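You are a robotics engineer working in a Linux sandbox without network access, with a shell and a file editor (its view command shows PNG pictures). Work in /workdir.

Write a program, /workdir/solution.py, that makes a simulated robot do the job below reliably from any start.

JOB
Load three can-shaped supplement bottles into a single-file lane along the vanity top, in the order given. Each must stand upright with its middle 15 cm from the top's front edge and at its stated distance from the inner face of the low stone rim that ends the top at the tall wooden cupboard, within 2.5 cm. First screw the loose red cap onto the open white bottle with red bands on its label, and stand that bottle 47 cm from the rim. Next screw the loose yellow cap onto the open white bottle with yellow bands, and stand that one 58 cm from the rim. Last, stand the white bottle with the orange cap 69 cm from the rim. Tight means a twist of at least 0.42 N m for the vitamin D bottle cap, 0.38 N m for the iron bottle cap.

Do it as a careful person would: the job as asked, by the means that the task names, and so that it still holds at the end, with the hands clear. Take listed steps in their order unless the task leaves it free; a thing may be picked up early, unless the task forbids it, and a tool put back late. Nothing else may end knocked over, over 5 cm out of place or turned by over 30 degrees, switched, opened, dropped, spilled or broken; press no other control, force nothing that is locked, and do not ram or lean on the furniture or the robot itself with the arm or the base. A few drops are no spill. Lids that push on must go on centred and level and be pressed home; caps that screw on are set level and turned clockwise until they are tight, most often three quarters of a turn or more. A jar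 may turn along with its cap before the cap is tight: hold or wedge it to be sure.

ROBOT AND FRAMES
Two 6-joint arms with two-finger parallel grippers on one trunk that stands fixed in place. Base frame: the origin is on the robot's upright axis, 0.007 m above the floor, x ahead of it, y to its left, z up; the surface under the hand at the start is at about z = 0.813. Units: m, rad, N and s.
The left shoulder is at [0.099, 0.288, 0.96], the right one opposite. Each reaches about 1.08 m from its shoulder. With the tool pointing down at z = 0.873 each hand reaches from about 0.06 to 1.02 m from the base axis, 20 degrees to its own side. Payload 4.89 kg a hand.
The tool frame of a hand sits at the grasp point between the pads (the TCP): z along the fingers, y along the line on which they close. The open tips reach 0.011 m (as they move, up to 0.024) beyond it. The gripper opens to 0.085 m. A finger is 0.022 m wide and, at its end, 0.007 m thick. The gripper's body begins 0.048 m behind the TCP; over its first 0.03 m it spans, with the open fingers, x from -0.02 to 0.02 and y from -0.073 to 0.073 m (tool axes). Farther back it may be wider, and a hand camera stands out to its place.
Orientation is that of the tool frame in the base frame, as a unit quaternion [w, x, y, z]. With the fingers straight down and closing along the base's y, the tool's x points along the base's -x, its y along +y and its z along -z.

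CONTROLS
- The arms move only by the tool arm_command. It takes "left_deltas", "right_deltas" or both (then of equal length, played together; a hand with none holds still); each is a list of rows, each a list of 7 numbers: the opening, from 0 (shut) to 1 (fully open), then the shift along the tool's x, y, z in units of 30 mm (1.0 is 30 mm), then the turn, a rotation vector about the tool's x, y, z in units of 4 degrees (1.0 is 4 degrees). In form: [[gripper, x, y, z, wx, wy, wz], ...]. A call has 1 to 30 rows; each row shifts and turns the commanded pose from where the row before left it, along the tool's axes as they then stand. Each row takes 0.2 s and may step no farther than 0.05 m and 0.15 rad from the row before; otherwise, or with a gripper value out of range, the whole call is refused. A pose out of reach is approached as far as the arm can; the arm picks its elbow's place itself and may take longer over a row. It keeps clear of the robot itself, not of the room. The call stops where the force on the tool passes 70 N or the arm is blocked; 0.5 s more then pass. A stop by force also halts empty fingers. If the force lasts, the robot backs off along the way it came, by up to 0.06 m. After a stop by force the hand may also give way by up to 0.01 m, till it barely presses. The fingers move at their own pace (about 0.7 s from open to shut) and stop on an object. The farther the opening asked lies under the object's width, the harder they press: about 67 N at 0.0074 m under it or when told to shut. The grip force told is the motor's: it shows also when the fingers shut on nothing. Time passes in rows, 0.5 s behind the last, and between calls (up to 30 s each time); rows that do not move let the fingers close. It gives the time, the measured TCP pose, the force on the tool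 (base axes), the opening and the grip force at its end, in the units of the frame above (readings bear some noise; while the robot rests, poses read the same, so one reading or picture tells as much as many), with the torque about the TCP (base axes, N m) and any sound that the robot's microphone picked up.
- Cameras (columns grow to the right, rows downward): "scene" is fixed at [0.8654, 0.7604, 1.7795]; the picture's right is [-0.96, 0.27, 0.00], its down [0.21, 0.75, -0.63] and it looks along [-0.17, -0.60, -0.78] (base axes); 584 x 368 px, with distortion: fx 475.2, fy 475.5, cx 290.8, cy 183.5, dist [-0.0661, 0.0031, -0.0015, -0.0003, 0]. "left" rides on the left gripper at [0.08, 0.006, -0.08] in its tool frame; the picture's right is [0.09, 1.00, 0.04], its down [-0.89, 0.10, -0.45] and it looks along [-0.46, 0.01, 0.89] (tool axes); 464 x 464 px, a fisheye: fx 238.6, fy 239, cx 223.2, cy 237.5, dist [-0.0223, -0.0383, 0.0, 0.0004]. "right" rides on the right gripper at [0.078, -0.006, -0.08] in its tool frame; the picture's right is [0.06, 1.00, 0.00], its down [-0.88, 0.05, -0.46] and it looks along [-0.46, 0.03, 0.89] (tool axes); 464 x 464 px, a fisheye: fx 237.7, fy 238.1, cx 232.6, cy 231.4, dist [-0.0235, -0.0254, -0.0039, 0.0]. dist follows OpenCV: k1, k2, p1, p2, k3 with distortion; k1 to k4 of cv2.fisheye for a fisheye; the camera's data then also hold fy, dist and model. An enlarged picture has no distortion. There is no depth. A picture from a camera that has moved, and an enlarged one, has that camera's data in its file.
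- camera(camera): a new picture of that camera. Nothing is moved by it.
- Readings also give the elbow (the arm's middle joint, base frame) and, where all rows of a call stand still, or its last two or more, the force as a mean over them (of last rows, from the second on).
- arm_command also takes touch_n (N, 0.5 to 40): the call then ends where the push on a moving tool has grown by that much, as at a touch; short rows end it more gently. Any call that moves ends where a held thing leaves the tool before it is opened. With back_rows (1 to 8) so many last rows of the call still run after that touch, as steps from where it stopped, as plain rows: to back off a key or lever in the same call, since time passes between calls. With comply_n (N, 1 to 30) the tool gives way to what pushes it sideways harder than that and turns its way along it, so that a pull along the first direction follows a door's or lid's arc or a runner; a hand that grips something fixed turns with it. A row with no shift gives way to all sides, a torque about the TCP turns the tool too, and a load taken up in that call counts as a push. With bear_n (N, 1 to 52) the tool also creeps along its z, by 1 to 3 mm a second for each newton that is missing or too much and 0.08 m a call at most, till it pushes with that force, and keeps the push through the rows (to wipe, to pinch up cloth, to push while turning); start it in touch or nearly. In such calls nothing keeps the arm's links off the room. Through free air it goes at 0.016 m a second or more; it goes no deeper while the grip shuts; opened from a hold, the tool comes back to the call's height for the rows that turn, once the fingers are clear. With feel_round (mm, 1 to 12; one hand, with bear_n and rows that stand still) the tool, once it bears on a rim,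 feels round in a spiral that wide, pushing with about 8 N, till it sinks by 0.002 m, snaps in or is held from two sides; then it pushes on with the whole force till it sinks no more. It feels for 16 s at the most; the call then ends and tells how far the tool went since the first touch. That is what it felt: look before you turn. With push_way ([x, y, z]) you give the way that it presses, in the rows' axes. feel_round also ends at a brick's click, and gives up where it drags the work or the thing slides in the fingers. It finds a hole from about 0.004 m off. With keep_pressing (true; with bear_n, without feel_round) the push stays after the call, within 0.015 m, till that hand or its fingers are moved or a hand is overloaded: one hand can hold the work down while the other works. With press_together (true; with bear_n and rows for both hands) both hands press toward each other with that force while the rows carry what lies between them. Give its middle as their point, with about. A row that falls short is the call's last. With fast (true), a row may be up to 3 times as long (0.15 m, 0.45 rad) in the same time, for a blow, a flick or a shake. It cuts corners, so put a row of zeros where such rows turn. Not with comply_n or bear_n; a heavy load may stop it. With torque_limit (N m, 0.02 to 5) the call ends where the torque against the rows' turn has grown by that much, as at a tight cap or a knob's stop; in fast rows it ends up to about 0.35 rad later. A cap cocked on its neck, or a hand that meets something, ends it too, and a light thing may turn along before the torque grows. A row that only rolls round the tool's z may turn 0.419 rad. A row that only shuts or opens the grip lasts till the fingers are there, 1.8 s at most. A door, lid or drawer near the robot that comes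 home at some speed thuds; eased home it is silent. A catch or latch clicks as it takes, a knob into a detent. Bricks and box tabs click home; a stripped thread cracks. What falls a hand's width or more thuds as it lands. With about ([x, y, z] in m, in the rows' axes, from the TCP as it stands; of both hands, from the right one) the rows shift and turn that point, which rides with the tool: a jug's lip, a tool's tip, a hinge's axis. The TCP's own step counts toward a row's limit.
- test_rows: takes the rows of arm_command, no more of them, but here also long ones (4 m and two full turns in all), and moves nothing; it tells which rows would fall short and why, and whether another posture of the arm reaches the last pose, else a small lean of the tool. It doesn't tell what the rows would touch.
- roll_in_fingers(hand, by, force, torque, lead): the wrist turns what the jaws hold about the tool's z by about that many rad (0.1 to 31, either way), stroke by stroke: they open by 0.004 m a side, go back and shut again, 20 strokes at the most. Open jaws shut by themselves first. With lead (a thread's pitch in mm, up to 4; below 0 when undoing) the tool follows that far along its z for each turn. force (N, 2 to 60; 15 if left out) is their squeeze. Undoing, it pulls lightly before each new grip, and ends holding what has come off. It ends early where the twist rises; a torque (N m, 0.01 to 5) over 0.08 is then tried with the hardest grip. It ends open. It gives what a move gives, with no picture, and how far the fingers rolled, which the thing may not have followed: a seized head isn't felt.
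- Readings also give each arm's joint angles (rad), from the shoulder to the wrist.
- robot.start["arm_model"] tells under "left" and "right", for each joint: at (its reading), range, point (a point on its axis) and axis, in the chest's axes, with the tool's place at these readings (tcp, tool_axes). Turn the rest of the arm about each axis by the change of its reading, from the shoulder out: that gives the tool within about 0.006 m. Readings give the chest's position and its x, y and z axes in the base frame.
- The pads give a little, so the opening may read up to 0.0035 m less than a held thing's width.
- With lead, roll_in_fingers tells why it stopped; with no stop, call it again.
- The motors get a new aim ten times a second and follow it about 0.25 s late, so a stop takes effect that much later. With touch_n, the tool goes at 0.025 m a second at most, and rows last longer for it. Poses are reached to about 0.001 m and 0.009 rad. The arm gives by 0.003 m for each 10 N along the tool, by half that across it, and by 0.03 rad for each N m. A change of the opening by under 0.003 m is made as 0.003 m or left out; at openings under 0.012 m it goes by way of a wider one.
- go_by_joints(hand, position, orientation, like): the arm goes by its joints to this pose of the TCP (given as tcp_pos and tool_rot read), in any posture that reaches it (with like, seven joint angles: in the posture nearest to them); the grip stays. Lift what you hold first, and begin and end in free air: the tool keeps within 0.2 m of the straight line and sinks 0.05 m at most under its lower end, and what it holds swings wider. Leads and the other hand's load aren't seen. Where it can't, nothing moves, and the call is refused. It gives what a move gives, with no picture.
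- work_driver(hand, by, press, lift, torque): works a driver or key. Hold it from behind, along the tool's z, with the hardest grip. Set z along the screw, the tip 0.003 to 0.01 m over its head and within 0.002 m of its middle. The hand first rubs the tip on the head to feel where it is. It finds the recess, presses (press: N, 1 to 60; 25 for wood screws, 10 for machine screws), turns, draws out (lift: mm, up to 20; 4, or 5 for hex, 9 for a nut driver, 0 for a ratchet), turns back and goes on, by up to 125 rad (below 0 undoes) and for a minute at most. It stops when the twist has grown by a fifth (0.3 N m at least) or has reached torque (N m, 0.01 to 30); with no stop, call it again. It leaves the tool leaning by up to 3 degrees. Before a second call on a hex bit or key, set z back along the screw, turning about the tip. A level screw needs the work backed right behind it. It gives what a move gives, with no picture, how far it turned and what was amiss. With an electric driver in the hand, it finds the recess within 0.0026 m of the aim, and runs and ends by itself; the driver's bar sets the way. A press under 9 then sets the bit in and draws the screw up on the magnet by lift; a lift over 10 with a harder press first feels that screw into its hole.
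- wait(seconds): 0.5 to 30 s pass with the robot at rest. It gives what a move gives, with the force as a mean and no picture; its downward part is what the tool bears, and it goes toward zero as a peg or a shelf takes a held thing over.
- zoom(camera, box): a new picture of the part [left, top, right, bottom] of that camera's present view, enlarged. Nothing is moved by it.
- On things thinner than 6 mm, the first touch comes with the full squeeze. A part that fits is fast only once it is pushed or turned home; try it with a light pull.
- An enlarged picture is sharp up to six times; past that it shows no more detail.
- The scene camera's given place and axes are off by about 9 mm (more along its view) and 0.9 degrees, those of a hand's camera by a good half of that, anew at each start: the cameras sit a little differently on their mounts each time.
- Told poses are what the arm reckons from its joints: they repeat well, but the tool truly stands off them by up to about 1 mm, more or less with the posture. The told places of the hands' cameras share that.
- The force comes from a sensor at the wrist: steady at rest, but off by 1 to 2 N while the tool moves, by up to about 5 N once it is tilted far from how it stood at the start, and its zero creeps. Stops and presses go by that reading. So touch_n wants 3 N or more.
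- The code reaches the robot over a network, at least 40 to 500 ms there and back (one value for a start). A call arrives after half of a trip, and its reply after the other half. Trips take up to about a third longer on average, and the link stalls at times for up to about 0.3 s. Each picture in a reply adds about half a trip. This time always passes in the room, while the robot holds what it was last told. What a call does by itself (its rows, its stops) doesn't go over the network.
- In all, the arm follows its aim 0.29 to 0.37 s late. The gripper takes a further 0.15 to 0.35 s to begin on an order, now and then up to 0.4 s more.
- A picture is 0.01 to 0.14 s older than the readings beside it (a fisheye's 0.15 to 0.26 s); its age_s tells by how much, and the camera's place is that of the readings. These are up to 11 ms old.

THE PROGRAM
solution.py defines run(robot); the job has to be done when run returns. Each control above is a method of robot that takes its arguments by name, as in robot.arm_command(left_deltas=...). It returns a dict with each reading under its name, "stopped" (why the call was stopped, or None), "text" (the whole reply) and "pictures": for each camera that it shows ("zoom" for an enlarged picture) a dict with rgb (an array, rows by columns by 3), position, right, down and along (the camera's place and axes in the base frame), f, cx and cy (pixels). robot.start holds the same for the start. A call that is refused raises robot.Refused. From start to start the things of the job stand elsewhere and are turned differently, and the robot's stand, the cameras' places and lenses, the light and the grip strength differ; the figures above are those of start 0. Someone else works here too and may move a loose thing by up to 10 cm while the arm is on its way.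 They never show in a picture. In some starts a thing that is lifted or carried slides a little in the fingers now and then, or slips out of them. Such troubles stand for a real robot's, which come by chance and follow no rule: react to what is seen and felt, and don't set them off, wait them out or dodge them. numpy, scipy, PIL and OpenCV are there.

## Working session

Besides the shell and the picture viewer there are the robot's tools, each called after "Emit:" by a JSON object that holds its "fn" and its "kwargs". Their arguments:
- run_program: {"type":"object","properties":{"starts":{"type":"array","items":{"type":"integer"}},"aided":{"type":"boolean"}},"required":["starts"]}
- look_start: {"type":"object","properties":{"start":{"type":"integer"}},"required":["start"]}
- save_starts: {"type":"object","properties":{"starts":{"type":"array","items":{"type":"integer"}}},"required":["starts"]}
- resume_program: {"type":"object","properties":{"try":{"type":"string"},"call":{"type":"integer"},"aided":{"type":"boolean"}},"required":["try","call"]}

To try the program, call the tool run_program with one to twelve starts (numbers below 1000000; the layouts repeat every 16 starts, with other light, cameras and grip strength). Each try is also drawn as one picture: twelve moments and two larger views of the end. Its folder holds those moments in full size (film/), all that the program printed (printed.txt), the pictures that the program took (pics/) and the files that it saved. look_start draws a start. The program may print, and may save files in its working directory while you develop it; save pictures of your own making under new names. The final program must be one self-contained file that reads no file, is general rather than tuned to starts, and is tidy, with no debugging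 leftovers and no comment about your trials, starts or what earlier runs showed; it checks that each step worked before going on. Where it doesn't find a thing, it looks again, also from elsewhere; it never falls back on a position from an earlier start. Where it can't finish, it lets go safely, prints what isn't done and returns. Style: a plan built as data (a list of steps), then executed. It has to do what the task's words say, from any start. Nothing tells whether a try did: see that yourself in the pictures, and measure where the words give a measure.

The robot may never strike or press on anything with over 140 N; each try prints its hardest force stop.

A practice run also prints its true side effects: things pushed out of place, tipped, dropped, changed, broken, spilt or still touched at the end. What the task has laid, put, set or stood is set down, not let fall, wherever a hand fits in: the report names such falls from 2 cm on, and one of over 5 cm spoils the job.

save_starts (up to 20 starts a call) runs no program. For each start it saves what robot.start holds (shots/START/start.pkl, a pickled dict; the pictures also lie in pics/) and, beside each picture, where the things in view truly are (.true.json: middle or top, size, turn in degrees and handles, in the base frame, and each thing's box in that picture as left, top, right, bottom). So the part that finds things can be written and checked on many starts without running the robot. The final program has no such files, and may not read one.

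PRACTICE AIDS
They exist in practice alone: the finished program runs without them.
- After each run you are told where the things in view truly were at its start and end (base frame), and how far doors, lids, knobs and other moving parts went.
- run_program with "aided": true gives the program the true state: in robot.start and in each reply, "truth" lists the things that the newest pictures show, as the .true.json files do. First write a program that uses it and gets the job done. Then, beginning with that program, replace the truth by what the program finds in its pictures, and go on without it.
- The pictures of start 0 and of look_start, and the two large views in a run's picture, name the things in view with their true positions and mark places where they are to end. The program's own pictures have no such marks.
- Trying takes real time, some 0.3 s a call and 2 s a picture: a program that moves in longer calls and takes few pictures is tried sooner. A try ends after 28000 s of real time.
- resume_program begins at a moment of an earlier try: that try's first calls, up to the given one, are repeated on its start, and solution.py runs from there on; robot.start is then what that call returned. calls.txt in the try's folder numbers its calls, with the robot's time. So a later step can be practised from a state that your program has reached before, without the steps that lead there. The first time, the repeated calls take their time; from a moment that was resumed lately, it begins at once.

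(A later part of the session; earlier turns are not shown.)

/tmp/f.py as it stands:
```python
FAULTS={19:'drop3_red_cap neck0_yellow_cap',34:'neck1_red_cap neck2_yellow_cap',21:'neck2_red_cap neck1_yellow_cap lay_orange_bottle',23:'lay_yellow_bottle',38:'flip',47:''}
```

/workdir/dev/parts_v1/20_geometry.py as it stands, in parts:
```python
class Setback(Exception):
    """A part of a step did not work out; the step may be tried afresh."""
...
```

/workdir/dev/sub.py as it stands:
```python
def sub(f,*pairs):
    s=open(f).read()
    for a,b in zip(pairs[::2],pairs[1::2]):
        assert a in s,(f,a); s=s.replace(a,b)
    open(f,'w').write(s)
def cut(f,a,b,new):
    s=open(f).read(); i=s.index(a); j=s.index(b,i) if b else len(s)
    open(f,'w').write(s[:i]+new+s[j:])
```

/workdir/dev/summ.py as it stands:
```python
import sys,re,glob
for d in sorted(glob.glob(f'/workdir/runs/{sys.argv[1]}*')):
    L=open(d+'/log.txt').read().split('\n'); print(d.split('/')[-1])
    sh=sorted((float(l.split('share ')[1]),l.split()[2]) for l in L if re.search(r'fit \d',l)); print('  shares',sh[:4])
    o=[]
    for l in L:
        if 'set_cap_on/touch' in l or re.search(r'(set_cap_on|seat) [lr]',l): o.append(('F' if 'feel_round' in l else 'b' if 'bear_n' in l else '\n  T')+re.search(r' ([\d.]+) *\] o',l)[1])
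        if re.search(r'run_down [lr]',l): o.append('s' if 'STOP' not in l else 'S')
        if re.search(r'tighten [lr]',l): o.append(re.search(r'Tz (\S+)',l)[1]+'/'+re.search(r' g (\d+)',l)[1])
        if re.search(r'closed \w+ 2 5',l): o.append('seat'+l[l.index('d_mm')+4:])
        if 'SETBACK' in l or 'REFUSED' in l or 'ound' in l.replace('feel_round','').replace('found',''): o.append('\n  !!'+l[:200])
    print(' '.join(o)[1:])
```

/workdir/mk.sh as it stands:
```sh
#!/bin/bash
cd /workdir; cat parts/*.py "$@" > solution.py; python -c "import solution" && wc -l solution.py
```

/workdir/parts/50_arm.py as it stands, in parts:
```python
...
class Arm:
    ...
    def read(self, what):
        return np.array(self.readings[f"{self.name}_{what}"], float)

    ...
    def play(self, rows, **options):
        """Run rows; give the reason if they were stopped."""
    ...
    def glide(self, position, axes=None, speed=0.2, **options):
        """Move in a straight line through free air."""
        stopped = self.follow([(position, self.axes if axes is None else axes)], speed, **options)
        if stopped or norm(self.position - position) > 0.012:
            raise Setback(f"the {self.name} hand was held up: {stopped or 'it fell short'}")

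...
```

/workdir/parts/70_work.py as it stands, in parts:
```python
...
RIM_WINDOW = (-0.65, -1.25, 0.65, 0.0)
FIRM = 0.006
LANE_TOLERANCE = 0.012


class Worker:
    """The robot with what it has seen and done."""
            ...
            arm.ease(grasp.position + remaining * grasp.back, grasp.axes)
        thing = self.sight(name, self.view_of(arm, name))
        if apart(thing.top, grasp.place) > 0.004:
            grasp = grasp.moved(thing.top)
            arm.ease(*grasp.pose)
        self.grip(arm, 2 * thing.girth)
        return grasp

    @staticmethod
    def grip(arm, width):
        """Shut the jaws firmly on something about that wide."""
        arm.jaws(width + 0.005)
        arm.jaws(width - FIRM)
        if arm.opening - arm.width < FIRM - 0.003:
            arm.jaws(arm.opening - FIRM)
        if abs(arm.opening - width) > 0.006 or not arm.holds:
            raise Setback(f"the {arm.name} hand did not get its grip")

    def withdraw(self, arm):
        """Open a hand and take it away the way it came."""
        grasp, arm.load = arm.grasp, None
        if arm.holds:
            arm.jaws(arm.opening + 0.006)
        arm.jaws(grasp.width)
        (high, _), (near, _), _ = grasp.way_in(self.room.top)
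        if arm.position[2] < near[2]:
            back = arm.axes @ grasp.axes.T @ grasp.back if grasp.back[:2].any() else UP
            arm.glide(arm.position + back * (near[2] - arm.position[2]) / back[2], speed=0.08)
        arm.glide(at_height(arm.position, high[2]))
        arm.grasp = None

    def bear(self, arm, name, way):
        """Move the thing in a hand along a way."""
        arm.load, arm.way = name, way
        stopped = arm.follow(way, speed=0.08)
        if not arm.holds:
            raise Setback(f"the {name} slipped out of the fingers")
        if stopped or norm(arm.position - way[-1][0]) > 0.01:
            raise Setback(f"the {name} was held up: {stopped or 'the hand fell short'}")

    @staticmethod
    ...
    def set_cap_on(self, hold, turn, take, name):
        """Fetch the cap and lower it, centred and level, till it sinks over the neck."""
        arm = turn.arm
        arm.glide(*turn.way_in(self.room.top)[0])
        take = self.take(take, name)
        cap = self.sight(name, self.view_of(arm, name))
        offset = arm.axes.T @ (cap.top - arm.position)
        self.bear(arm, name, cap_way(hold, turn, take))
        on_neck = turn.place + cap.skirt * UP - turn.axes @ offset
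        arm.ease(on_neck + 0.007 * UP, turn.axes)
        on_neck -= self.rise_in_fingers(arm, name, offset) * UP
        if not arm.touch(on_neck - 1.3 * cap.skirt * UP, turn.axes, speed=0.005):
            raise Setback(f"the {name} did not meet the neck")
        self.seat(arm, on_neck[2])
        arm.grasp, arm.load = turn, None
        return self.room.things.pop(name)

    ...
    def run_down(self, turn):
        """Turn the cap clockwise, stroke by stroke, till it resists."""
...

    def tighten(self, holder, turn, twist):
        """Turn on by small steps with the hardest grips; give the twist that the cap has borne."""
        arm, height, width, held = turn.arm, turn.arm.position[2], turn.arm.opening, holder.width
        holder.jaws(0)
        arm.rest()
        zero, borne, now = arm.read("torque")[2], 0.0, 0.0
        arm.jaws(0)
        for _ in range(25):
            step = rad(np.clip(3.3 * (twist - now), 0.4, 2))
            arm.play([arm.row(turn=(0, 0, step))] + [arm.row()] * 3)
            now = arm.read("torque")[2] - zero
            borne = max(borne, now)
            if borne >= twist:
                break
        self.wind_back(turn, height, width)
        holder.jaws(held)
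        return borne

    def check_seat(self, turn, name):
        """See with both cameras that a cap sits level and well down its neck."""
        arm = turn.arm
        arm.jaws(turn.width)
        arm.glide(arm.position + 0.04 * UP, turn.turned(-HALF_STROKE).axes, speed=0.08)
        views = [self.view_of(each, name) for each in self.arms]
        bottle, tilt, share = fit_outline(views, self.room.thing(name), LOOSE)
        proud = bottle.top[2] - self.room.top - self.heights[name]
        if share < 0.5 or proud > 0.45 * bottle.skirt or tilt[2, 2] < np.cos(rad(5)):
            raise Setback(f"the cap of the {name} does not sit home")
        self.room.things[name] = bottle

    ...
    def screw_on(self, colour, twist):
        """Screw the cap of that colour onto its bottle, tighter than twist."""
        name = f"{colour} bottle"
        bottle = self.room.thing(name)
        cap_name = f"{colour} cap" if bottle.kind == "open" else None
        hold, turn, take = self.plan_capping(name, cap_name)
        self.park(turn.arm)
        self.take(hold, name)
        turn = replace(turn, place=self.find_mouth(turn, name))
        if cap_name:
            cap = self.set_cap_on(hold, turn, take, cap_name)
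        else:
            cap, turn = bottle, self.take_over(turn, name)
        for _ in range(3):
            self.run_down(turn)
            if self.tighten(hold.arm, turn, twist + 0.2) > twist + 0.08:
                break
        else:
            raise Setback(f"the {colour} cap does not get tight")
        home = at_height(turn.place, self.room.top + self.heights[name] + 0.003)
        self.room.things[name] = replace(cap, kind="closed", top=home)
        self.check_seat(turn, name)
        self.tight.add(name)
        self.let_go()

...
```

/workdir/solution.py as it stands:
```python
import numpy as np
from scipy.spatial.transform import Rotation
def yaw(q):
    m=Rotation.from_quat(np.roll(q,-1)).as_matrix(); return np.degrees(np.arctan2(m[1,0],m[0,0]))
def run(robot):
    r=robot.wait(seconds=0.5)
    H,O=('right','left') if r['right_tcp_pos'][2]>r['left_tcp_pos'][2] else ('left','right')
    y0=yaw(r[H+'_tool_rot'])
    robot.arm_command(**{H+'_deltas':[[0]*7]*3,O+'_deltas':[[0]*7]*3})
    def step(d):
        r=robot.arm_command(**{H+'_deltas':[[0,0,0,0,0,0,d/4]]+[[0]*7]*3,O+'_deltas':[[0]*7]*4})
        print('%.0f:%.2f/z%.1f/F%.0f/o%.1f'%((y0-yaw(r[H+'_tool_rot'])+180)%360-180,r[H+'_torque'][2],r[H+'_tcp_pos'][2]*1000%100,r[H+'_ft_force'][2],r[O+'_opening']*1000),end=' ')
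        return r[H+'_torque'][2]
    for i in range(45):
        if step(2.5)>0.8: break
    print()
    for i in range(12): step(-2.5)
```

Emit:
{"fn": "resume_program", "kwargs": {"try": "018_start403", "call": 140}}

```text
start 403: the program ran to its end; ended at 373 s after 45 calls; force stops 0; side effects: iron is still touched; iron/cap is still touched; picture: runs/025_start403/film.png
truly, at the start (base frame, m): iron bottle middle [0.586, 0.219, 0.853], turned -108.0 degrees; middle of the vanity top top [0.812, 0.187, 0.813], turned -85.0 degrees; vitamin D bottle middle [0.562, 0.352, 0.857], turned -3.0 degrees; vitamin C bottle middle [0.949, 0.019, 0.85], turned -81.0 degrees; cough syrup cap middle [0.532, -0.22, 0.901], turned -164.0 degrees; antacid flip lid middle [0.584, -0.257, 0.934], turned to -0.0 degrees (shut 0.0, open 165.0); antacid bottle cap middle [0.584, -0.257, 0.926], turned -115.0 degrees; printer power key middle [0.776, 0.475, 0.857], slid to -0.0 (shut 0.0, open 0.002); next name key middle [0.774, 0.441, 0.857], slid to -0.0 (shut 0.0, open 0.002); print key middle [0.771, 0.407, 0.857], slid to -0.0 (shut 0.0, open 0.002); cough syrup bottle middle [0.532, -0.22, 0.86], turned -164.0 degrees; antacid bottle middle [0.584, -0.257, 0.871], turned -115.0 degrees; tumbler middle [0.754, 0.639, 0.862], turned -102.0 degrees; vitamin D bottle cap middle [0.686, 0.319, 0.819], turned -78.0 degrees; teaspoon middle [0.749, 0.56, 0.82], turned -14.0 degrees; label printer middle [0.828, 0.419, 0.835], turned -94.0 degrees
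truly, at the end (base frame, m): iron bottle middle [0.587, 0.219, 0.853], turned -107.0 degrees; middle of the vanity top top [0.812, 0.187, 0.813], turned -85.0 degrees; vitamin D bottle middle [0.562, 0.352, 0.857], turned -3.0 degrees; vitamin C bottle middle [0.949, 0.019, 0.85], turned -81.0 degrees; iron bottle cap middle [0.587, 0.219, 0.89], turned 97.0 degrees; vitamin D bottle cap middle [0.686, 0.319, 0.819], turned -78.0 degrees; thermometer key middle [0.754, 0.228, 0.824], slid to -0.0 (shut 0.0, open 0.002); digital thermometer middle [0.774, 0.187, 0.819], turned -65.0 degrees; print key middle [0.771, 0.407, 0.857], slid to -0.0 (shut 0.0, open 0.002); softgel blister middle [0.789, 0.028, 0.817], turned -39.0 degrees; wide drawer middle [0.647, 0.01, 0.665], slid to 0.0 (shut 0.0, open 0.34); next name key middle [0.774, 0.441, 0.857], slid to -0.0 (shut 0.0, open 0.002); printer power key middle [0.776, 0.475, 0.857], slid to -0.0 (shut 0.0, open 0.002); label printer middle [0.828, 0.419, 0.835], turned -94.0 degrees; green carton flap middle [0.812, -0.032, 0.822], turned to 62.0 degrees (shut 0.0, open 95.0); dosing cup middle [0.896, 0.084, 0.833], turned -94.0 degrees
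truly, parts that move: antacid flip lid turns from 0 (shut) to 165 (open) degrees: -0 at the start, -0 to -0 on the way, -0 at the end; printer power key slides from 0 (shut) to 2 (open) mm: -0 at the start, -0 to -0 on the way, -0 at the end; next name key slides from 0 (shut) to 2 (open) mm: -0 at the start, -0 to -0 on the way, -0 at the end; print key slides from 0 (shut) to 2 (open) mm: -0 at the start, -0 to -0 on the way, -0 at the end; tape cover turns from 0 (shut) to 115 (open) degrees: -0 at the start, -0 to -0 on the way, -0 at the end; Monday lid turns from 0 (shut) to 125 (open) degrees: -0 at the start, -0 to -0 on the way, -0 at the end; Tuesday lid turns from 0 (shut) to 125 (open) degrees: -0 at the start, -0 to -0 on the way, -0 at the end; Wednesday lid turns from 0 (shut) to 125 (open) degrees: -0 at the start, -0 to -0 on the way, -0 at the end
2:0.00/z5.2/F-0/o46.1 5:0.00/z5.2/F-0/o46.1 7:-0.02/z5.2/F0/o46.1 10:-0.02/z5.1/F0/o46.1 12:-0.02/z5.1/F-0/o46.1 15:-0.02/z5.1/F-0/o46.1 17:-0.02/z5.0/F-0/o46.1 20:-0.02/z5.0/F-1/o46.1 22:-0.02/z5.0/F0/o46.1 25:-0.02/z4.9/F-1/o46.1 27:-0.02/z5.0/F-0/o46.1 30:0.00/z4.9/F-0/o46.1 32:-0.01/z4.9/F-0/o46.1 35:-0.01/z4.8/F0/o46.1 37:-0.01/z4.8/F0/o46.1 40:-0.02/z4.8/F-0/o46.1 42:0.00/z4.7/F0/o46.1 45:0.00/z4.8/F-0/o46.1 47:-0.02/z4.8/F0/o46.1 50:-0.01/z4.8/F0/o46.1 52:0.01/z4.8/F-1/o45.6 55:0.01/z4.7/F-0/o45.6 57:0.02/z4.7/F-1/o45.6 60:0.01/z4.6/F0/o45.6 62:0.01/z4.6/F0/o45.6 65:0.02/z4.7/F-0/o45.6 67:0.03/z4.9/F0/o45.6 70:0.01/z4.6/F-0/o45.6 72:0.06/z4.9/F0/o45.6 74:0.63/z4.8/F0/o45.6 75:1.21/z4.7/F0/o45.6 
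74:0.72/z4.5/F-0/o45.6 72:0.09/z4.6/F-0/o45.6 70:-0.06/z4.6/F-1/o45.6 67:-0.05/z4.7/F0/o45.6 65:-0.05/z4.9/F0/o45.6 63:-0.07/z4.6/F0/o45.6 60:-0.04/z4.6/F-0/o45.6 58:-0.03/z4.4/F-0/o45.6 55:-0.04/z4.4/F0/o45.6 52:-0.03/z4.4/F-0/o45.6 50:-0.03/z4.8/F-0/o45.6 47:-0.02/z4.8/F-0/o45.6
```

Emit:
{"fn": "resume_program", "kwargs": {"try": "018_start400", "call": 272}}

```text
start 400: the program ran to its end; ended at 732 s after 45 calls; force stops 0; side effects: vitamin d is still touched; vitamin d/cap is still touched; picture: runs/026_start400/film.png
truly, at the start (base frame, m): 
truly, at the end (base frame, m): iron bottle middle [0.708, -0.189, 0.853], turned -146.0 degrees; middle of the vanity top top [0.864, 0.144, 0.813], turned -83.0 degrees; vitamin D bottle middle [0.533, 0.366, 0.857], turned 158.0 degrees; vitamin C bottle middle [0.996, -0.029, 0.85], turned -91.0 degrees; vitamin D bottle cap middle [0.533, 0.366, 0.898], turned -28.0 degrees; left drawer middle [0.644, 0.524, 0.666], slid to 0.0 (shut 0.0, open 0.34); printer power key middle [0.815, 0.404, 0.857], slid to -0.0 (shut 0.0, open 0.002); next name key middle [0.825, 0.372, 0.857], slid to -0.0 (shut 0.0, open 0.002); print key middle [0.836, 0.339, 0.857], slid to -0.0 (shut 0.0, open 0.002); label printer middle [0.884, 0.372, 0.835], turned -72.0 degrees; tumbler middle [0.801, 0.63, 0.862], turned -83.0 degrees; teaspoon middle [0.833, 0.558, 0.82], turned 35.0 degrees; digital thermometer middle [0.861, 0.162, 0.819], turned -110.0 degrees; tape cover middle [0.919, 0.402, 0.857], turned to -0.0 degrees (shut 0.0, open 115.0)
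truly, parts that move: antacid flip lid turns from 0 (shut) to 165 (open) degrees: -0 at the start, -0 to -0 on the way, -0 at the end; next name key slides from 0 (shut) to 2 (open) mm: -0 at the start, -0 to -0 on the way, -0 at the end; printer power key slides from 0 (shut) to 2 (open) mm: -0 at the start, -0 to -0 on the way, -0 at the end; print key slides from 0 (shut) to 2 (open) mm: -0 at the start, -0 to -0 on the way, -0 at the end; tape cover turns from 0 (shut) to 115 (open) degrees: -0 at the start, -0 to -0 on the way, -0 at the end; Monday lid turns from 0 (shut) to 125 (open) degrees: -0 at the start, -0 to -0 on the way, -0 at the end; Tuesday lid turns from 0 (shut) to 125 (open) degrees: -0 at the start, -0 to -0 on the way, -0 at the end; Wednesday lid turns from 0 (shut) to 125 (open) degrees: -0 at the start, -0 to -0 on the way, -0 at the end
2:0.03/z15.5/F0/o49.9 5:0.04/z15.5/F0/o49.9 7:0.04/z15.5/F-0/o49.9 10:0.04/z15.4/F0/o49.9 12:0.03/z15.4/F0/o49.9 15:0.03/z15.4/F0/o49.9 17:0.04/z15.3/F0/o49.9 20:0.00/z15.3/F1/o49.9 22:0.03/z15.3/F0/o49.9 25:0.03/z15.2/F-0/o49.9 27:0.04/z15.2/F0/o49.9 30:0.03/z15.2/F0/o49.9 32:0.02/z15.2/F0/o49.9 35:0.02/z15.1/F0/o49.9 37:0.03/z15.1/F0/o49.9 40:0.04/z15.1/F0/o49.9 42:0.04/z15.1/F0/o49.9 45:0.03/z15.0/F0/o49.9 47:0.09/z15.0/F0/o49.9 50:0.12/z15.1/F0/o49.9 52:0.14/z15.0/F0/o49.9 54:0.17/z15.0/F0/o49.9 57:0.22/z15.0/F1/o49.9 60:0.22/z14.9/F0/o49.9 62:0.27/z14.9/F1/o49.9 64:0.32/z15.2/F0/o49.9 67:0.33/z15.2/F0/o49.9 69:0.35/z14.9/F0/o49.9 72:0.35/z15.2/F0/o49.9 74:0.54/z14.8/F1/o49.9 75:1.17/z15.3/F0/o49.9 
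74:0.54/z14.8/F0/o49.9 73:-0.06/z15.0/F0/o49.9 71:-0.35/z15.1/F0/o49.9 68:-0.36/z15.3/F-0/o49.9 66:-0.36/z15.3/F1/o49.9 63:-0.30/z15.4/F1/o49.9 61:-0.27/z15.4/F0/o49.9 58:-0.23/z15.3/F0/o49.9 55:-0.21/z15.3/F0/o49.9 53:-0.16/z15.3/F0/o49.9 50:-0.14/z15.4/F0/o49.9 48:-0.10/z15.5/F0/o49.9
```

```bash
cd /workdir && python - <<'EOF'
exec(open('dev/sub.py').read())
f='parts/70_work.py'
cut(f,'    def tighten(','    def check_seat(','''    @staticmethod
    def tighten(holder, turn, twist):
        """Turn on by small steps with the hardest grips till the thread ends, and let the cap go.

        The thread's drag grows slowly; at its end the twist leaps. The cap is not gripped again
        after that, since closing pads can turn it back.
        """
        arm, held = turn.arm, holder.width
        holder.jaws(0)
        arm.jaws(0)
        drag, borne, now = twist, 0.0, 0.0
        for _ in range(70):
            arm.play([arm.row(turn=(0, 0, rad(1.25)))] + [arm.row()] * 3)
            before, now = now, arm.read("torque")[2]
            borne = max(borne, now)
            if now < before + 0.06:
                drag = max(drag, now)
            if now > min(drag + 0.3, MOST_TWIST):
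                break
        arm.jaws(turn.width)
        holder.jaws(held)
        if borne < twist + 0.08:
            raise Setback("the cap does not get tight")

''')
sub(f,'''        arm = turn.arm
        arm.jaws(turn.width)
        arm.glide(arm.position + 0.04''','''        arm = turn.arm
        arm.glide(arm.position + 0.04''',
'''        for _ in range(3):
            self.run_down(turn)
            if self.tighten(hold.arm, turn, twist + 0.2) > twist + 0.08:
                break
        else:
            raise Setback(f"the {colour} cap does not get tight")
''','''        self.run_down(turn)
        self.tighten(hold.arm, turn, twist)
''','FIRM = 0.006\n','FIRM = 0.006\nMOST_TWIST = 1.15\n')
open('dev/yaws.py','w').write('''
def _yaws(tag,rep):
    t=rep.get('truth') or []
    t=t['things'] if isinstance(t,dict) and 'things' in t else t
    y={x['name']:x.get('yaw') for x in t}
    o=['%s %d'%(b,(y[b+' cap']-y[b])%360) for b in('iron bottle','vitamin D bottle') if b in y and b+' cap' in y]
    if o: print(tag,o)
_jaws=Arm.jaws
def jaws(self,w):
    if traceback.extract_stack()[-2].name=='tighten' and w>.055:
        for c in('scene','left','right'): _yaws('at stop '+c,self.robot.camera(camera=c))
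    _jaws(self,w)
Arm.jaws=jaws
_lg=Worker.park
def lg(self,arm):
    _lg(self,arm)
    if traceback.extract_stack()[-2].name in('carry','inspect'): _yaws('later',arm.robot.camera(camera='scene'))
Worker.park=lg
''')
EOF
./mk.sh dev/debug.py dev/yaws.py
```

```text
1748 solution.py
```

Emit:
{"fn": "run_program", "kwargs": {"starts": [403,404,405,6,15,162], "aided": true}}

```text
start 403: the program ran to its end; ended at 710 s after 343 calls; force stops 0; side effects: none; picture: runs/027_start403/film.png
truly, at the start (base frame, m): iron bottle middle [0.586, 0.219, 0.853], turned -108.0 degrees; middle of the vanity top top [0.812, 0.187, 0.813], turned -85.0 degrees; vitamin D bottle middle [0.562, 0.352, 0.857], turned -3.0 degrees; vitamin C bottle middle [0.949, 0.019, 0.85], turned -81.0 degrees; cough syrup cap middle [0.532, -0.22, 0.901], turned -164.0 degrees; antacid flip lid middle [0.584, -0.257, 0.934], turned to -0.0 degrees (shut 0.0, open 165.0); antacid bottle cap middle [0.584, -0.257, 0.926], turned -115.0 degrees; printer power key middle [0.776, 0.475, 0.857], slid to -0.0 (shut 0.0, open 0.002); next name key middle [0.774, 0.441, 0.857], slid to -0.0 (shut 0.0, open 0.002); print key middle [0.771, 0.407, 0.857], slid to -0.0 (shut 0.0, open 0.002); cough syrup bottle middle [0.532, -0.22, 0.86], turned -164.0 degrees; antacid bottle middle [0.584, -0.257, 0.871], turned -115.0 degrees; tumbler middle [0.754, 0.639, 0.862], turned -102.0 degrees; vitamin D bottle cap middle [0.686, 0.319, 0.819], turned -78.0 degrees; teaspoon middle [0.749, 0.56, 0.82], turned -14.0 degrees; label printer middle [0.828, 0.419, 0.835], turned -94.0 degrees
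truly, at the end (base frame, m): iron bottle middle [0.642, -0.138, 0.853], turned -112.0 degrees; middle of the vanity top top [0.812, 0.187, 0.813], turned -85.0 degrees; vitamin D bottle middle [0.634, -0.028, 0.857], turned -4.0 degrees; vitamin C bottle middle [0.626, 0.081, 0.85], turned -97.0 degrees; antacid flip lid middle [0.584, -0.257, 0.934], turned to -0.0 degrees (shut 0.0, open 165.0); antacid bottle cap middle [0.584, -0.257, 0.926], turned -115.0 degrees; cream carton scrap middle [0.572, -0.351, 0.878], turned 12.0 degrees; caplet blister middle [0.564, -0.358, 0.867], turned -76.0 degrees; cough syrup cap middle [0.532, -0.22, 0.901], turned -164.0 degrees; cotton swab middle [0.571, -0.422, 0.852], turned -79.0 degrees; cold sore gel tube middle [0.589, -0.417, 0.855], turned 10.0 degrees; antacid bottle middle [0.584, -0.257, 0.871], turned -115.0 degrees; softgel blister middle [0.598, -0.492, 0.853], turned -86.0 degrees; cough syrup bottle middle [0.532, -0.22, 0.86], turned -164.0 degrees; cold tablet packet middle [0.642, -0.453, 0.876], turned -80.0 degrees; medicine organizer case middle [0.63, -0.416, 0.863], turned -79.0 degrees
truly, parts that move: antacid flip lid turns from 0 (shut) to 165 (open) degrees: -0 at the start, -0 to -0 on the way, -0 at the end; printer power key slides from 0 (shut) to 2 (open) mm: -0 at the start, -0 to -0 on the way, -0 at the end; next name key slides from 0 (shut) to 2 (open) mm: -0 at the start, -0 to -0 on the way, -0 at the end; print key slides from 0 (shut) to 2 (open) mm: -0 at the start, -0 to -0 on the way, -0 at the end; thermometer key slides from 0 (shut) to 2 (open) mm: -0 at the start, -0 to -0 on the way, -0 at the end; tape cover turns from 0 (shut) to 115 (open) degrees: -0 at the start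, -0 to -0 on the way, -0 at the end; green carton flap turns from 0 (shut) to 95 (open) degrees: 62 at the start, 62 to 62 on the way, 62 at the end; Monday lid turns from 0 (shut) to 125 (open) degrees: -0 at the start, -0 to -0 on the way, -0 at the end
at stop left ['iron bottle 178', 'vitamin D bottle 285']
Done: screw the red cap onto the bottle with red bands.
later ['iron bottle 179', 'vitamin D bottle 285']
Done: stand that bottle 47 cm from the rim.
at stop scene ['vitamin D bottle 359']
at stop left ['vitamin D bottle 359']
at stop right ['vitamin D bottle 359']
Done: screw the yellow cap onto the bottle with yellow bands.
later ['vitamin D bottle 359']
Done: stand that bottle 58 cm from the rim.
Done: stand the bottle with the orange cap 69 cm from the rim.
All three bottles stand capped in the lane.

start 404: the program ran to its end; ended at 766 s after 397 calls; force stops 0; side effects: none; picture: runs/027_start404/film.png
truly, at the start (base frame, m): 
truly, at the end (base frame, m): iron bottle middle [0.615, -0.287, 0.87], turned -93.0 degrees; middle of the vanity top top [0.843, 0.001, 0.83], turned -97.0 degrees; vitamin D bottle middle [0.63, -0.178, 0.874], turned -119.0 degrees; vitamin C bottle middle [0.64, -0.069, 0.867], turned -47.0 degrees; antacid flip lid middle [0.536, -0.39, 0.95], turned to -0.0 degrees (shut 0.0, open 165.0); antacid bottle cap middle [0.536, -0.39, 0.943], turned -154.0 degrees; cough syrup cap middle [0.498, -0.338, 0.918], turned -175.0 degrees; cream carton scrap middle [0.5, -0.478, 0.895], turned 1.0 degrees; caplet blister middle [0.491, -0.483, 0.884], turned -88.0 degrees; antacid bottle middle [0.536, -0.39, 0.888], turned -154.0 degrees; cough syrup bottle middle [0.498, -0.338, 0.877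], turned -175.0 degrees; gel tube cap middle [0.505, -0.513, 0.876], turned -2.0 degrees; cotton swab middle [0.485, -0.547, 0.869], turned -91.0 degrees; cold sore gel tube middle [0.504, -0.546, 0.873], turned -2.0 degrees; iron bottle cap middle [0.615, -0.287, 0.906], turned -112.0 degrees; medicine organizer case middle [0.544, -0.553, 0.88], turned -91.0 degrees
truly, parts that move: antacid flip lid turns from 0 (shut) to 165 (open) degrees: -0 at the start, -0 to -0 on the way, -0 at the end; scale tare button slides from 0 (shut) to 2 (open) mm: -0 at the start, -0 to -0 on the way, -0 at the end; print key slides from 0 (shut) to 2 (open) mm: -0 at the start, -0 to -0 on the way, -0 at the end; next name key slides from 0 (shut) to 2 (open) mm: -0 at the start, -0 to -0 on the way, -0 at the end; thermometer key slides from 0 (shut) to 2 (open) mm: -0 at the start, -0 to -0 on the way, -0 at the end; tape cover turns from 0 (shut) to 115 (open) degrees: -0 at the start, -0 to -0 on the way, -0 at the end; printer power key slides from 0 (shut) to 2 (open) mm: -0 at the start, -0 to -0 on the way, -0 at the end; spare organizer case lid turns from 0 (shut) to 180 (open) degrees: -0 at the start, -0 to -0 on the way, -0 at the end
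Done: screw the red cap onto the bottle with red bands.
Done: stand that bottle 47 cm from the rim.
later ['iron bottle 341']
at stop scene ['vitamin D bottle 86']
at stop left ['vitamin D bottle 86']
at stop right ['vitamin D bottle 86']
Done: screw the yellow cap onto the bottle with yellow bands.
later ['iron bottle 341', 'vitamin D bottle 87']
Done: stand that bottle 58 cm from the rim.
later ['iron bottle 341']
Done: stand the bottle with the orange cap 69 cm from the rim.
later ['iron bottle 341']
All three bottles stand capped in the lane.

start 405: the program ran to its end; ended at 745 s after 392 calls; force stops 0; side effects: none; picture: runs/027_start405/film.png
truly, at the start (base frame, m): iron bottle middle [0.57, 0.12, 0.859], turned -80.0 degrees; middle of the vanity top top [0.815, 0.052, 0.819], turned -92.0 degrees; vitamin D bottle middle [0.569, 0.034, 0.863], turned -64.0 degrees; vitamin C bottle middle [0.923, -0.12, 0.857], turned -92.0 degrees; cough syrup cap middle [0.492, -0.316, 0.908], turned -103.0 degrees; antacid flip lid middle [0.544, -0.368, 0.94], turned to -0.0 degrees (shut 0.0, open 165.0); antacid bottle cap middle [0.545, -0.368, 0.933], turned -148.0 degrees; cough syrup bottle middle [0.492, -0.316, 0.866], turned -103.0 degrees; antacid bottle middle [0.545, -0.368, 0.878], turned -148.0 degrees; softgel blister middle [0.718, -0.158, 0.823], turned -62.0 degrees; cream carton scrap middle [0.513, -0.454, 0.885], turned 6.0 degrees; caplet blister middle [0.511, -0.453, 0.881], turned -89.0 degrees; caplet blister middle [0.514, -0.452, 0.866], turned -76.0 degrees; caplet blister middle [0.504, -0.459, 0.873], turned -83.0 degrees; caplet blister middle [0.515, -0.45, 0.859], turned -100.0 degrees; saline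 packet middle [0.617, -0.459, 0.873], turned 95.0 degrees
truly, at the end (base frame, m): iron bottle middle [0.61, -0.252, 0.859], turned -65.0 degrees; middle of the vanity top top [0.815, 0.052, 0.819], turned -92.0 degrees; vitamin D bottle middle [0.614, -0.142, 0.863], turned -82.0 degrees; vitamin C bottle middle [0.618, -0.031, 0.857], turned -62.0 degrees; antacid flip lid middle [0.544, -0.368, 0.94], turned to -0.0 degrees (shut 0.0, open 165.0); antacid bottle cap middle [0.545, -0.368, 0.933], turned -148.0 degrees; cough syrup cap middle [0.492, -0.316, 0.908], turned -103.0 degrees; cream carton scrap middle [0.513, -0.454, 0.885], turned 6.0 degrees; caplet blister middle [0.504, -0.459, 0.873], turned -83.0 degrees; cough syrup bottle middle [0.492, -0.316, 0.866], turned -103.0 degrees; antacid bottle middle [0.545, -0.368, 0.878], turned -148.0 degrees; cotton swab middle [0.504, -0.524, 0.858], turned -86.0 degrees; cold sore gel tube middle [0.522, -0.521, 0.862], turned 3.0 degrees; medicine organizer case middle [0.563, -0.525, 0.87], turned -86.0 degrees; cold tablet packet middle [0.571, -0.563, 0.883], turned -87.0 degrees; spare organizer case lid middle [0.558, -0.519, 0.853], turned to -0.0 degrees (shut 0.0, open 180.0)
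truly, parts that move: antacid flip lid turns from 0 (shut) to 165 (open) degrees: -0 at the start, -0 to -0 on the way, -0 at the end; printer power key slides from 0 (shut) to 2 (open) mm: -0 at the start, -0 to -0 on the way, -0 at the end; scale tare button slides from 0 (shut) to 2 (open) mm: -0 at the start, -0 to -0 on the way, -0 at the end; next name key slides from 0 (shut) to 2 (open) mm: -0 at the start, -0 to -0 on the way, -0 at the end; print key slides from 0 (shut) to 2 (open) mm: -0 at the start, -0 to -0 on the way, -0 at the end; tape cover turns from 0 (shut) to 115 (open) degrees: -0 at the start, -0 to -0 on the way, -0 at the end; thermometer key slides from 0 (shut) to 2 (open) mm: -0 at the start, -0 to -0 on the way, -0 at the end; Monday lid turns from 0 (shut) to 125 (open) degrees: -0 at the start, -0 to -0 on the way, -0 at the end
at stop right ['iron bottle 7', 'vitamin D bottle 353']
Done: screw the red cap onto the bottle with red bands.
later ['iron bottle 9', 'vitamin D bottle 353']
Done: stand that bottle 47 cm from the rim.
later ['iron bottle 9']
Done: screw the yellow cap onto the bottle with yellow bands.
Done: stand that bottle 58 cm from the rim.
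Done: stand the bottle with the orange cap 69 cm from the rim.
All three bottles stand capped in the lane.

start 6: the program ran to its end; ended at 842 s after 376 calls; force stops 0; side effects: none; picture: runs/027_start6/film.png
truly, at the start (base frame, m): 
truly, at the end (base frame, m): iron bottle middle [0.685, -0.275, 0.86], turned -82.0 degrees; middle of the vanity top top [0.886, 0.033, 0.82], turned -91.0 degrees; vitamin D bottle middle [0.686, -0.165, 0.864], turned -179.0 degrees; vitamin C bottle middle [0.689, -0.056, 0.858], turned 13.0 degrees; cough syrup cap middle [0.564, -0.344, 0.909], turned -115.0 degrees; antacid flip lid middle [0.621, -0.386, 0.941], turned to -0.0 degrees (shut 0.0, open 165.0); antacid bottle cap middle [0.621, -0.386, 0.934], turned -82.0 degrees; cream carton scrap middle [0.589, -0.477, 0.886], turned 6.0 degrees; cough syrup bottle middle [0.564, -0.344, 0.867], turned -115.0 degrees; caplet blister middle [0.581, -0.482, 0.875], turned -82.0 degrees; antacid bottle middle [0.621, -0.386, 0.879], turned -82.0 degrees; cold sore gel tube middle [0.6, -0.544, 0.863], turned 4.0 degrees; iron bottle cap middle [0.685, -0.275, 0.897], turned -52.0 degrees; medicine organizer case middle [0.641, -0.547, 0.871], turned -85.0 degrees; spare organizer case lid middle [0.636, -0.541, 0.854], turned to -0.0 degrees (shut 0.0, open 180.0); cold tablet packet middle [0.649, -0.585, 0.884], turned -86.0 degrees
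truly, parts that move: antacid flip lid turns from 0 (shut) to 165 (open) degrees: -0 at the start, -0 to -0 on the way, -0 at the end; printer power key slides from 0 (shut) to 2 (open) mm: -0 at the start, -0 to -0 on the way, -0 at the end; next name key slides from 0 (shut) to 2 (open) mm: -0 at the start, -0 to -0 on the way, -0 at the end; scale tare button slides from 0 (shut) to 2 (open) mm: -0 at the start, -0 to -0 on the way, -0 at the end; print key slides from 0 (shut) to 2 (open) mm: -0 at the start, -0 to -0 on the way, -0 at the end; thermometer key slides from 0 (shut) to 2 (open) mm: -0 at the start, -0 to -0 on the way, -0 at the end; tape cover turns from 0 (shut) to 115 (open) degrees: -0 at the start, -0 to -0 on the way, -0 at the end; Monday lid turns from 0 (shut) to 125 (open) degrees: -0 at the start, -0 to -0 on the way, -0 at the end
Done: screw the red cap onto the bottle with red bands.
Done: stand that bottle 47 cm from the rim.
later ['iron bottle 30']
at stop scene ['vitamin D bottle 23']
at stop left ['vitamin D bottle 23']
at stop right ['vitamin D bottle 23']
Done: screw the yellow cap onto the bottle with yellow bands.
later ['vitamin D bottle 24']
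Done: stand that bottle 58 cm from the rim.
later ['iron bottle 30']
Done: stand the bottle with the orange cap 69 cm from the rim.
later ['iron bottle 30']
All three bottles stand capped in the lane.

start 15: the program ran to its end; ended at 673 s after 338 calls; force stops 0; side effects: none; picture: runs/027_start15/film.png
truly, at the start (base frame, m): iron bottle middle [0.544, 0.254, 0.863], turned 79.0 degrees; middle of the vanity top top [0.862, 0.055, 0.823], turned -90.0 degrees; vitamin D bottle middle [0.739, 0.0, 0.867], turned -133.0 degrees; vitamin C bottle middle [0.976, -0.112, 0.861], turned -82.0 degrees; antacid flip lid middle [0.608, -0.379, 0.944], turned to -0.0 degrees (shut 0.0, open 165.0); antacid bottle cap middle [0.608, -0.379, 0.937], turned -91.0 degrees; cough syrup cap middle [0.551, -0.341, 0.912], turned -176.0 degrees; antacid bottle middle [0.608, -0.379, 0.882], turned -91.0 degrees; cough syrup bottle middle [0.551, -0.341, 0.87], turned -176.0 degrees; cream carton scrap middle [0.579, -0.462, 0.889], turned 8.0 degrees; saline packet middle [0.683, -0.463, 0.877], turned 97.0 degrees; caplet blister middle [0.581, -0.46, 0.87], turned -74.0 degrees; caplet blister middle [0.582, -0.458, 0.863], turned -97.0 degrees; saline packet middle [0.684, -0.473, 0.87], turned 97.0 degrees; saline packet middle [0.684, -0.47, 0.868], turned 96.0 degrees; swab tub lid middle [0.794, -0.422, 0.871], turned -66.0 degrees
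truly, at the end (base frame, m): iron bottle middle [0.67, -0.259, 0.863], turned 74.0 degrees; middle of the vanity top top [0.862, 0.055, 0.823], turned -90.0 degrees; vitamin D bottle middle [0.668, -0.148, 0.867], turned -137.0 degrees; vitamin C bottle middle [0.668, -0.038, 0.861], turned -82.0 degrees; cough syrup cap middle [0.551, -0.341, 0.912], turned -176.0 degrees; antacid flip lid middle [0.608, -0.379, 0.944], turned to -0.0 degrees (shut 0.0, open 165.0); antacid bottle cap middle [0.608, -0.379, 0.937], turned -91.0 degrees; cream carton scrap middle [0.579, -0.462, 0.889], turned 8.0 degrees; caplet blister middle [0.571, -0.468, 0.877], turned -81.0 degrees; cough syrup bottle middle [0.551, -0.341, 0.87], turned -176.0 degrees; antacid bottle middle [0.608, -0.379, 0.882], turned -91.0 degrees; cold sore gel tube middle [0.591, -0.529, 0.866], turned 5.0 degrees; medicine organizer case middle [0.632, -0.531, 0.874], turned -84.0 degrees; spare organizer case lid middle [0.627, -0.525, 0.857], turned to -0.0 degrees (shut 0.0, open 180.0); iron bottle cap middle [0.67, -0.259, 0.9], turned -67.0 degrees; cold tablet packet middle [0.641, -0.569, 0.887], turned -85.0 degrees
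truly, parts that move: antacid flip lid turns from 0 (shut) to 165 (open) degrees: -0 at the start, -0 to -0 on the way, -0 at the end; scale tare button slides from 0 (shut) to 2 (open) mm: -0 at the start, -0 to -0 on the way, -0 at the end; printer power key slides from 0 (shut) to 2 (open) mm: -0 at the start, -0 to -0 on the way, -0 at the end; next name key slides from 0 (shut) to 2 (open) mm: -0 at the start, -0 to -0 on the way, -0 at the end; print key slides from 0 (shut) to 2 (open) mm: -0 at the start, -0 to -0 on the way, -0 at the end; tape cover turns from 0 (shut) to 115 (open) degrees: -0 at the start, -0 to -0 on the way, -0 at the end; thermometer key slides from 0 (shut) to 2 (open) mm: -0 at the start, -0 to -0 on the way, -0 at the end; green carton flap turns from 0 (shut) to 95 (open) degrees: 62 at the start, 62 to 62 on the way, 62 at the end
at stop scene ['iron bottle 219', 'vitamin D bottle 34']
at stop left ['iron bottle 219', 'vitamin D bottle 34']
at stop right ['iron bottle 219', 'vitamin D bottle 34']
Done: screw the red cap onto the bottle with red bands.
later ['iron bottle 219', 'vitamin D bottle 34']
Done: stand that bottle 47 cm from the rim.
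at stop scene ['iron bottle 219', 'vitamin D bottle 82']
at stop left ['iron bottle 219', 'vitamin D bottle 82']
at stop right ['iron bottle 219', 'vitamin D bottle 82']
Done: screw the yellow cap onto the bottle with yellow bands.
later ['iron bottle 219', 'vitamin D bottle 82']
Done: stand that bottle 58 cm from the rim.
later ['iron bottle 219', 'vitamin D bottle 82']
Done: stand the bottle with the orange cap 69 cm from the rim.
later ['iron bottle 219', 'vitamin D bottle 82']
later ['iron bottle 219']
All three bottles stand capped in the lane.

start 162: the program ran to its end; ended at 741 s after 344 calls; force stops 0; side effects: none; picture: runs/027_start162/film.png
truly, at the start (base frame, m): 
truly, at the end (base frame, m): iron bottle middle [0.638, -0.315, 0.856], turned 79.0 degrees; middle of the vanity top top [0.866, -0.026, 0.816], turned -96.0 degrees; vitamin D bottle middle [0.65, -0.206, 0.86], turned 111.0 degrees; vitamin C bottle middle [0.662, -0.096, 0.854], turned -95.0 degrees; cough syrup cap middle [0.517, -0.376, 0.905], turned -126.0 degrees; antacid flip lid middle [0.564, -0.421, 0.937], turned to -0.0 degrees (shut 0.0, open 165.0); antacid bottle cap middle [0.564, -0.421, 0.93], turned -153.0 degrees; cream carton scrap middle [0.528, -0.509, 0.882], turned 1.0 degrees; cough syrup bottle middle [0.517, -0.376, 0.863], turned -126.0 degrees; caplet blister middle [0.519, -0.514, 0.871], turned -87.0 degrees; antacid bottle middle [0.564, -0.421, 0.875], turned -153.0 degrees; cotton swab middle [0.513, -0.578, 0.855], turned -90.0 degrees; iron bottle cap middle [0.638, -0.315, 0.893], turned -68.0 degrees; cold sore gel tube middle [0.532, -0.577, 0.859], turned -1.0 degrees; medicine organizer case middle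 [0.573, -0.584, 0.867], turned -90.0 degrees; saline packet middle [0.631, -0.522, 0.87], turned 90.0 degrees
truly, parts that move: antacid flip lid turns from 0 (shut) to 165 (open) degrees: -0 at the start, -0 to -0 on the way, -0 at the end; scale tare button slides from 0 (shut) to 2 (open) mm: -0 at the start, -0 to -0 on the way, -0 at the end; printer power key slides from 0 (shut) to 2 (open) mm: -0 at the start, -0 to -0 on the way, -0 at the end; next name key slides from 0 (shut) to 2 (open) mm: -0 at the start, -0 to -0 on the way, -0 at the end; print key slides from 0 (shut) to 2 (open) mm: -0 at the start, -0 to -0 on the way, -0 at the end; thermometer key slides from 0 (shut) to 2 (open) mm: -0 at the start, -0 to -0 on the way, -0 at the end; tape cover turns from 0 (shut) to 115 (open) degrees: -0 at the start, -0 to -0 on the way, -0 at the end; Monday lid turns from 0 (shut) to 125 (open) degrees: -0 at the start, -0 to -0 on the way, -0 at the end
Done: screw the red cap onto the bottle with red bands.
Done: stand that bottle 47 cm from the rim.
Done: screw the yellow cap onto the bottle with yellow bands.
Done: stand that bottle 58 cm from the rim.
Done: stand the bottle with the orange cap 69 cm from the rim.
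later ['iron bottle 213']
All three bottles stand capped in the lane.
```

```bash
cd /workdir && python dev/summ.py 027 | grep -v shares | cut -c1-300; echo "FAULTS={21:'lay_orange_bottle',23:'lay_yellow_bottle',38:'flip',34:'neck1_red_cap'}" > /tmp/f.py; ./mk.sh dev/debug.py /tmp/f.py dev/faults.py
```

```text
027_start15
  T0.9202 b0.9201 s s s S 0.06/46 0.08/46 0.34/46 0.62/46 0.9/46 seat [ 0.5  0.1 -0.3] r 0.0219 tilt 0.3 share 0.96 
  T0.9342 b0.9284 s s s S 0.04/47 0.27/47 0.52/47 0.77/47 seat [ 0.2 -0.5 -0.4] r 0.024 tilt 0.3 share 1.0
027_start162
  T0.9139 b0.9138 s s s S 0.06/40 0.14/39 0.46/39 0.76/40 seat [0.6 0.1 0.1] r 0.0219 tilt 0.5 share 1.0 
  T0.9275 b0.9273 F0.9214 s s s S 0.05/39 0.03/39 0.05/39 0.25/40 0.51/39 0.5/39 0.47/40 0.43/39 0.32/39 0.32/39 0.38/39 0.44/39 0.61/39 0.87/39 seat [0.5 1.2 0.1] r 0.024 tilt 1.8 share 1.0
027_start403
  T0.9123 b0.9122 s s s S 0.03/38 0.22/38 0.43/38 0.71/37 seat [ 0.3 -1.5 -0.8] r 0.0218 tilt 0.1 share 0.91 
  T0.9221 b0.922 F0.9166 s s s S 0.14/38 0.42/37 0.72/38 1.0/37 seat [ 0.3  0.1 -0.5] r 0.024 tilt 0.3 share 1.0
027_start404
  T0.9339 b0.9336 F0.9281 s s s S 0.28/88 0.29/88 0.3/88 0.35/88 0.37/87 0.39/88 0.41/87 0.42/87 0.47/87 0.5/87 0.51/87 0.53/87 0.55/88 0.54/88 0.54/87 0.54/88 0.55/87 0.73/88 1.03/87 seat [ 1.1 -0.2  1.4] r 0.0217 tilt 2.7 share 1.0 
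  T0.9396 b0.9336 s s s S 0.28/87 0.4/87 0.41/87 0.45/87 0.49/87 0.53/87 0.54/87 0.6/87 0.61/87 0.66/87 0.7/87 0.72/87 0.74/87 0.76/87 0.76/87 0.75/87 0.78/86 0.77/87 1.03/87 1.32/87 seat [1.2 0.4 1.1] r 0.0238 tilt 3.6 share 0.98
027_start405
  T0.9241 b0.924 F0.9183 s s s S 0.27/41 0.29/41 0.3/41 0.32/41 0.33/41 0.36/41 0.36/42 0.37/42 0.36/41 0.34/41 0.35/41 0.35/42 0.6/42 0.84/42 seat [-0.3  0.4 -0.2] r 0.0218 tilt 0.9 share 0.87 
  T0.9246 b0.9245 s s s S 0.23/41 0.24/41 0.25/41 0.26/41 0.27/40 0.28/41 0.26/41 0.26/41 0.3/41 0.6/42 0.61/41 0.56/41 0.51/41 0.44/41 0.36/41 0.33/41 0.3/41 0.1/41 0.1/41 0.08/40 0.26/41 0.45/41 0.63/41 0.85/41 0.98/41 seat [ 0.8 -0.5  0.1] r 0.024 tilt 1.2 share 1.0
027_start6
  T0.9247 b0.9246 F0.9191 s s s S 0.05/78 0.07/78 0.04/78 0.05/78 0.08/78 0.06/78 0.4/78 0.52/78 0.73/78 seat [-0.1 -0.9 -0.1] r 0.0218 tilt 0.4 share 0.97 
  T0.9312 b0.9309 F0.9254 s s s S 0.08/78 0.2/78 0.48/78 0.77/78 seat [0.  0.6 0. ] r 0.024 tilt 0.3 share 1.0
1791 solution.py
```

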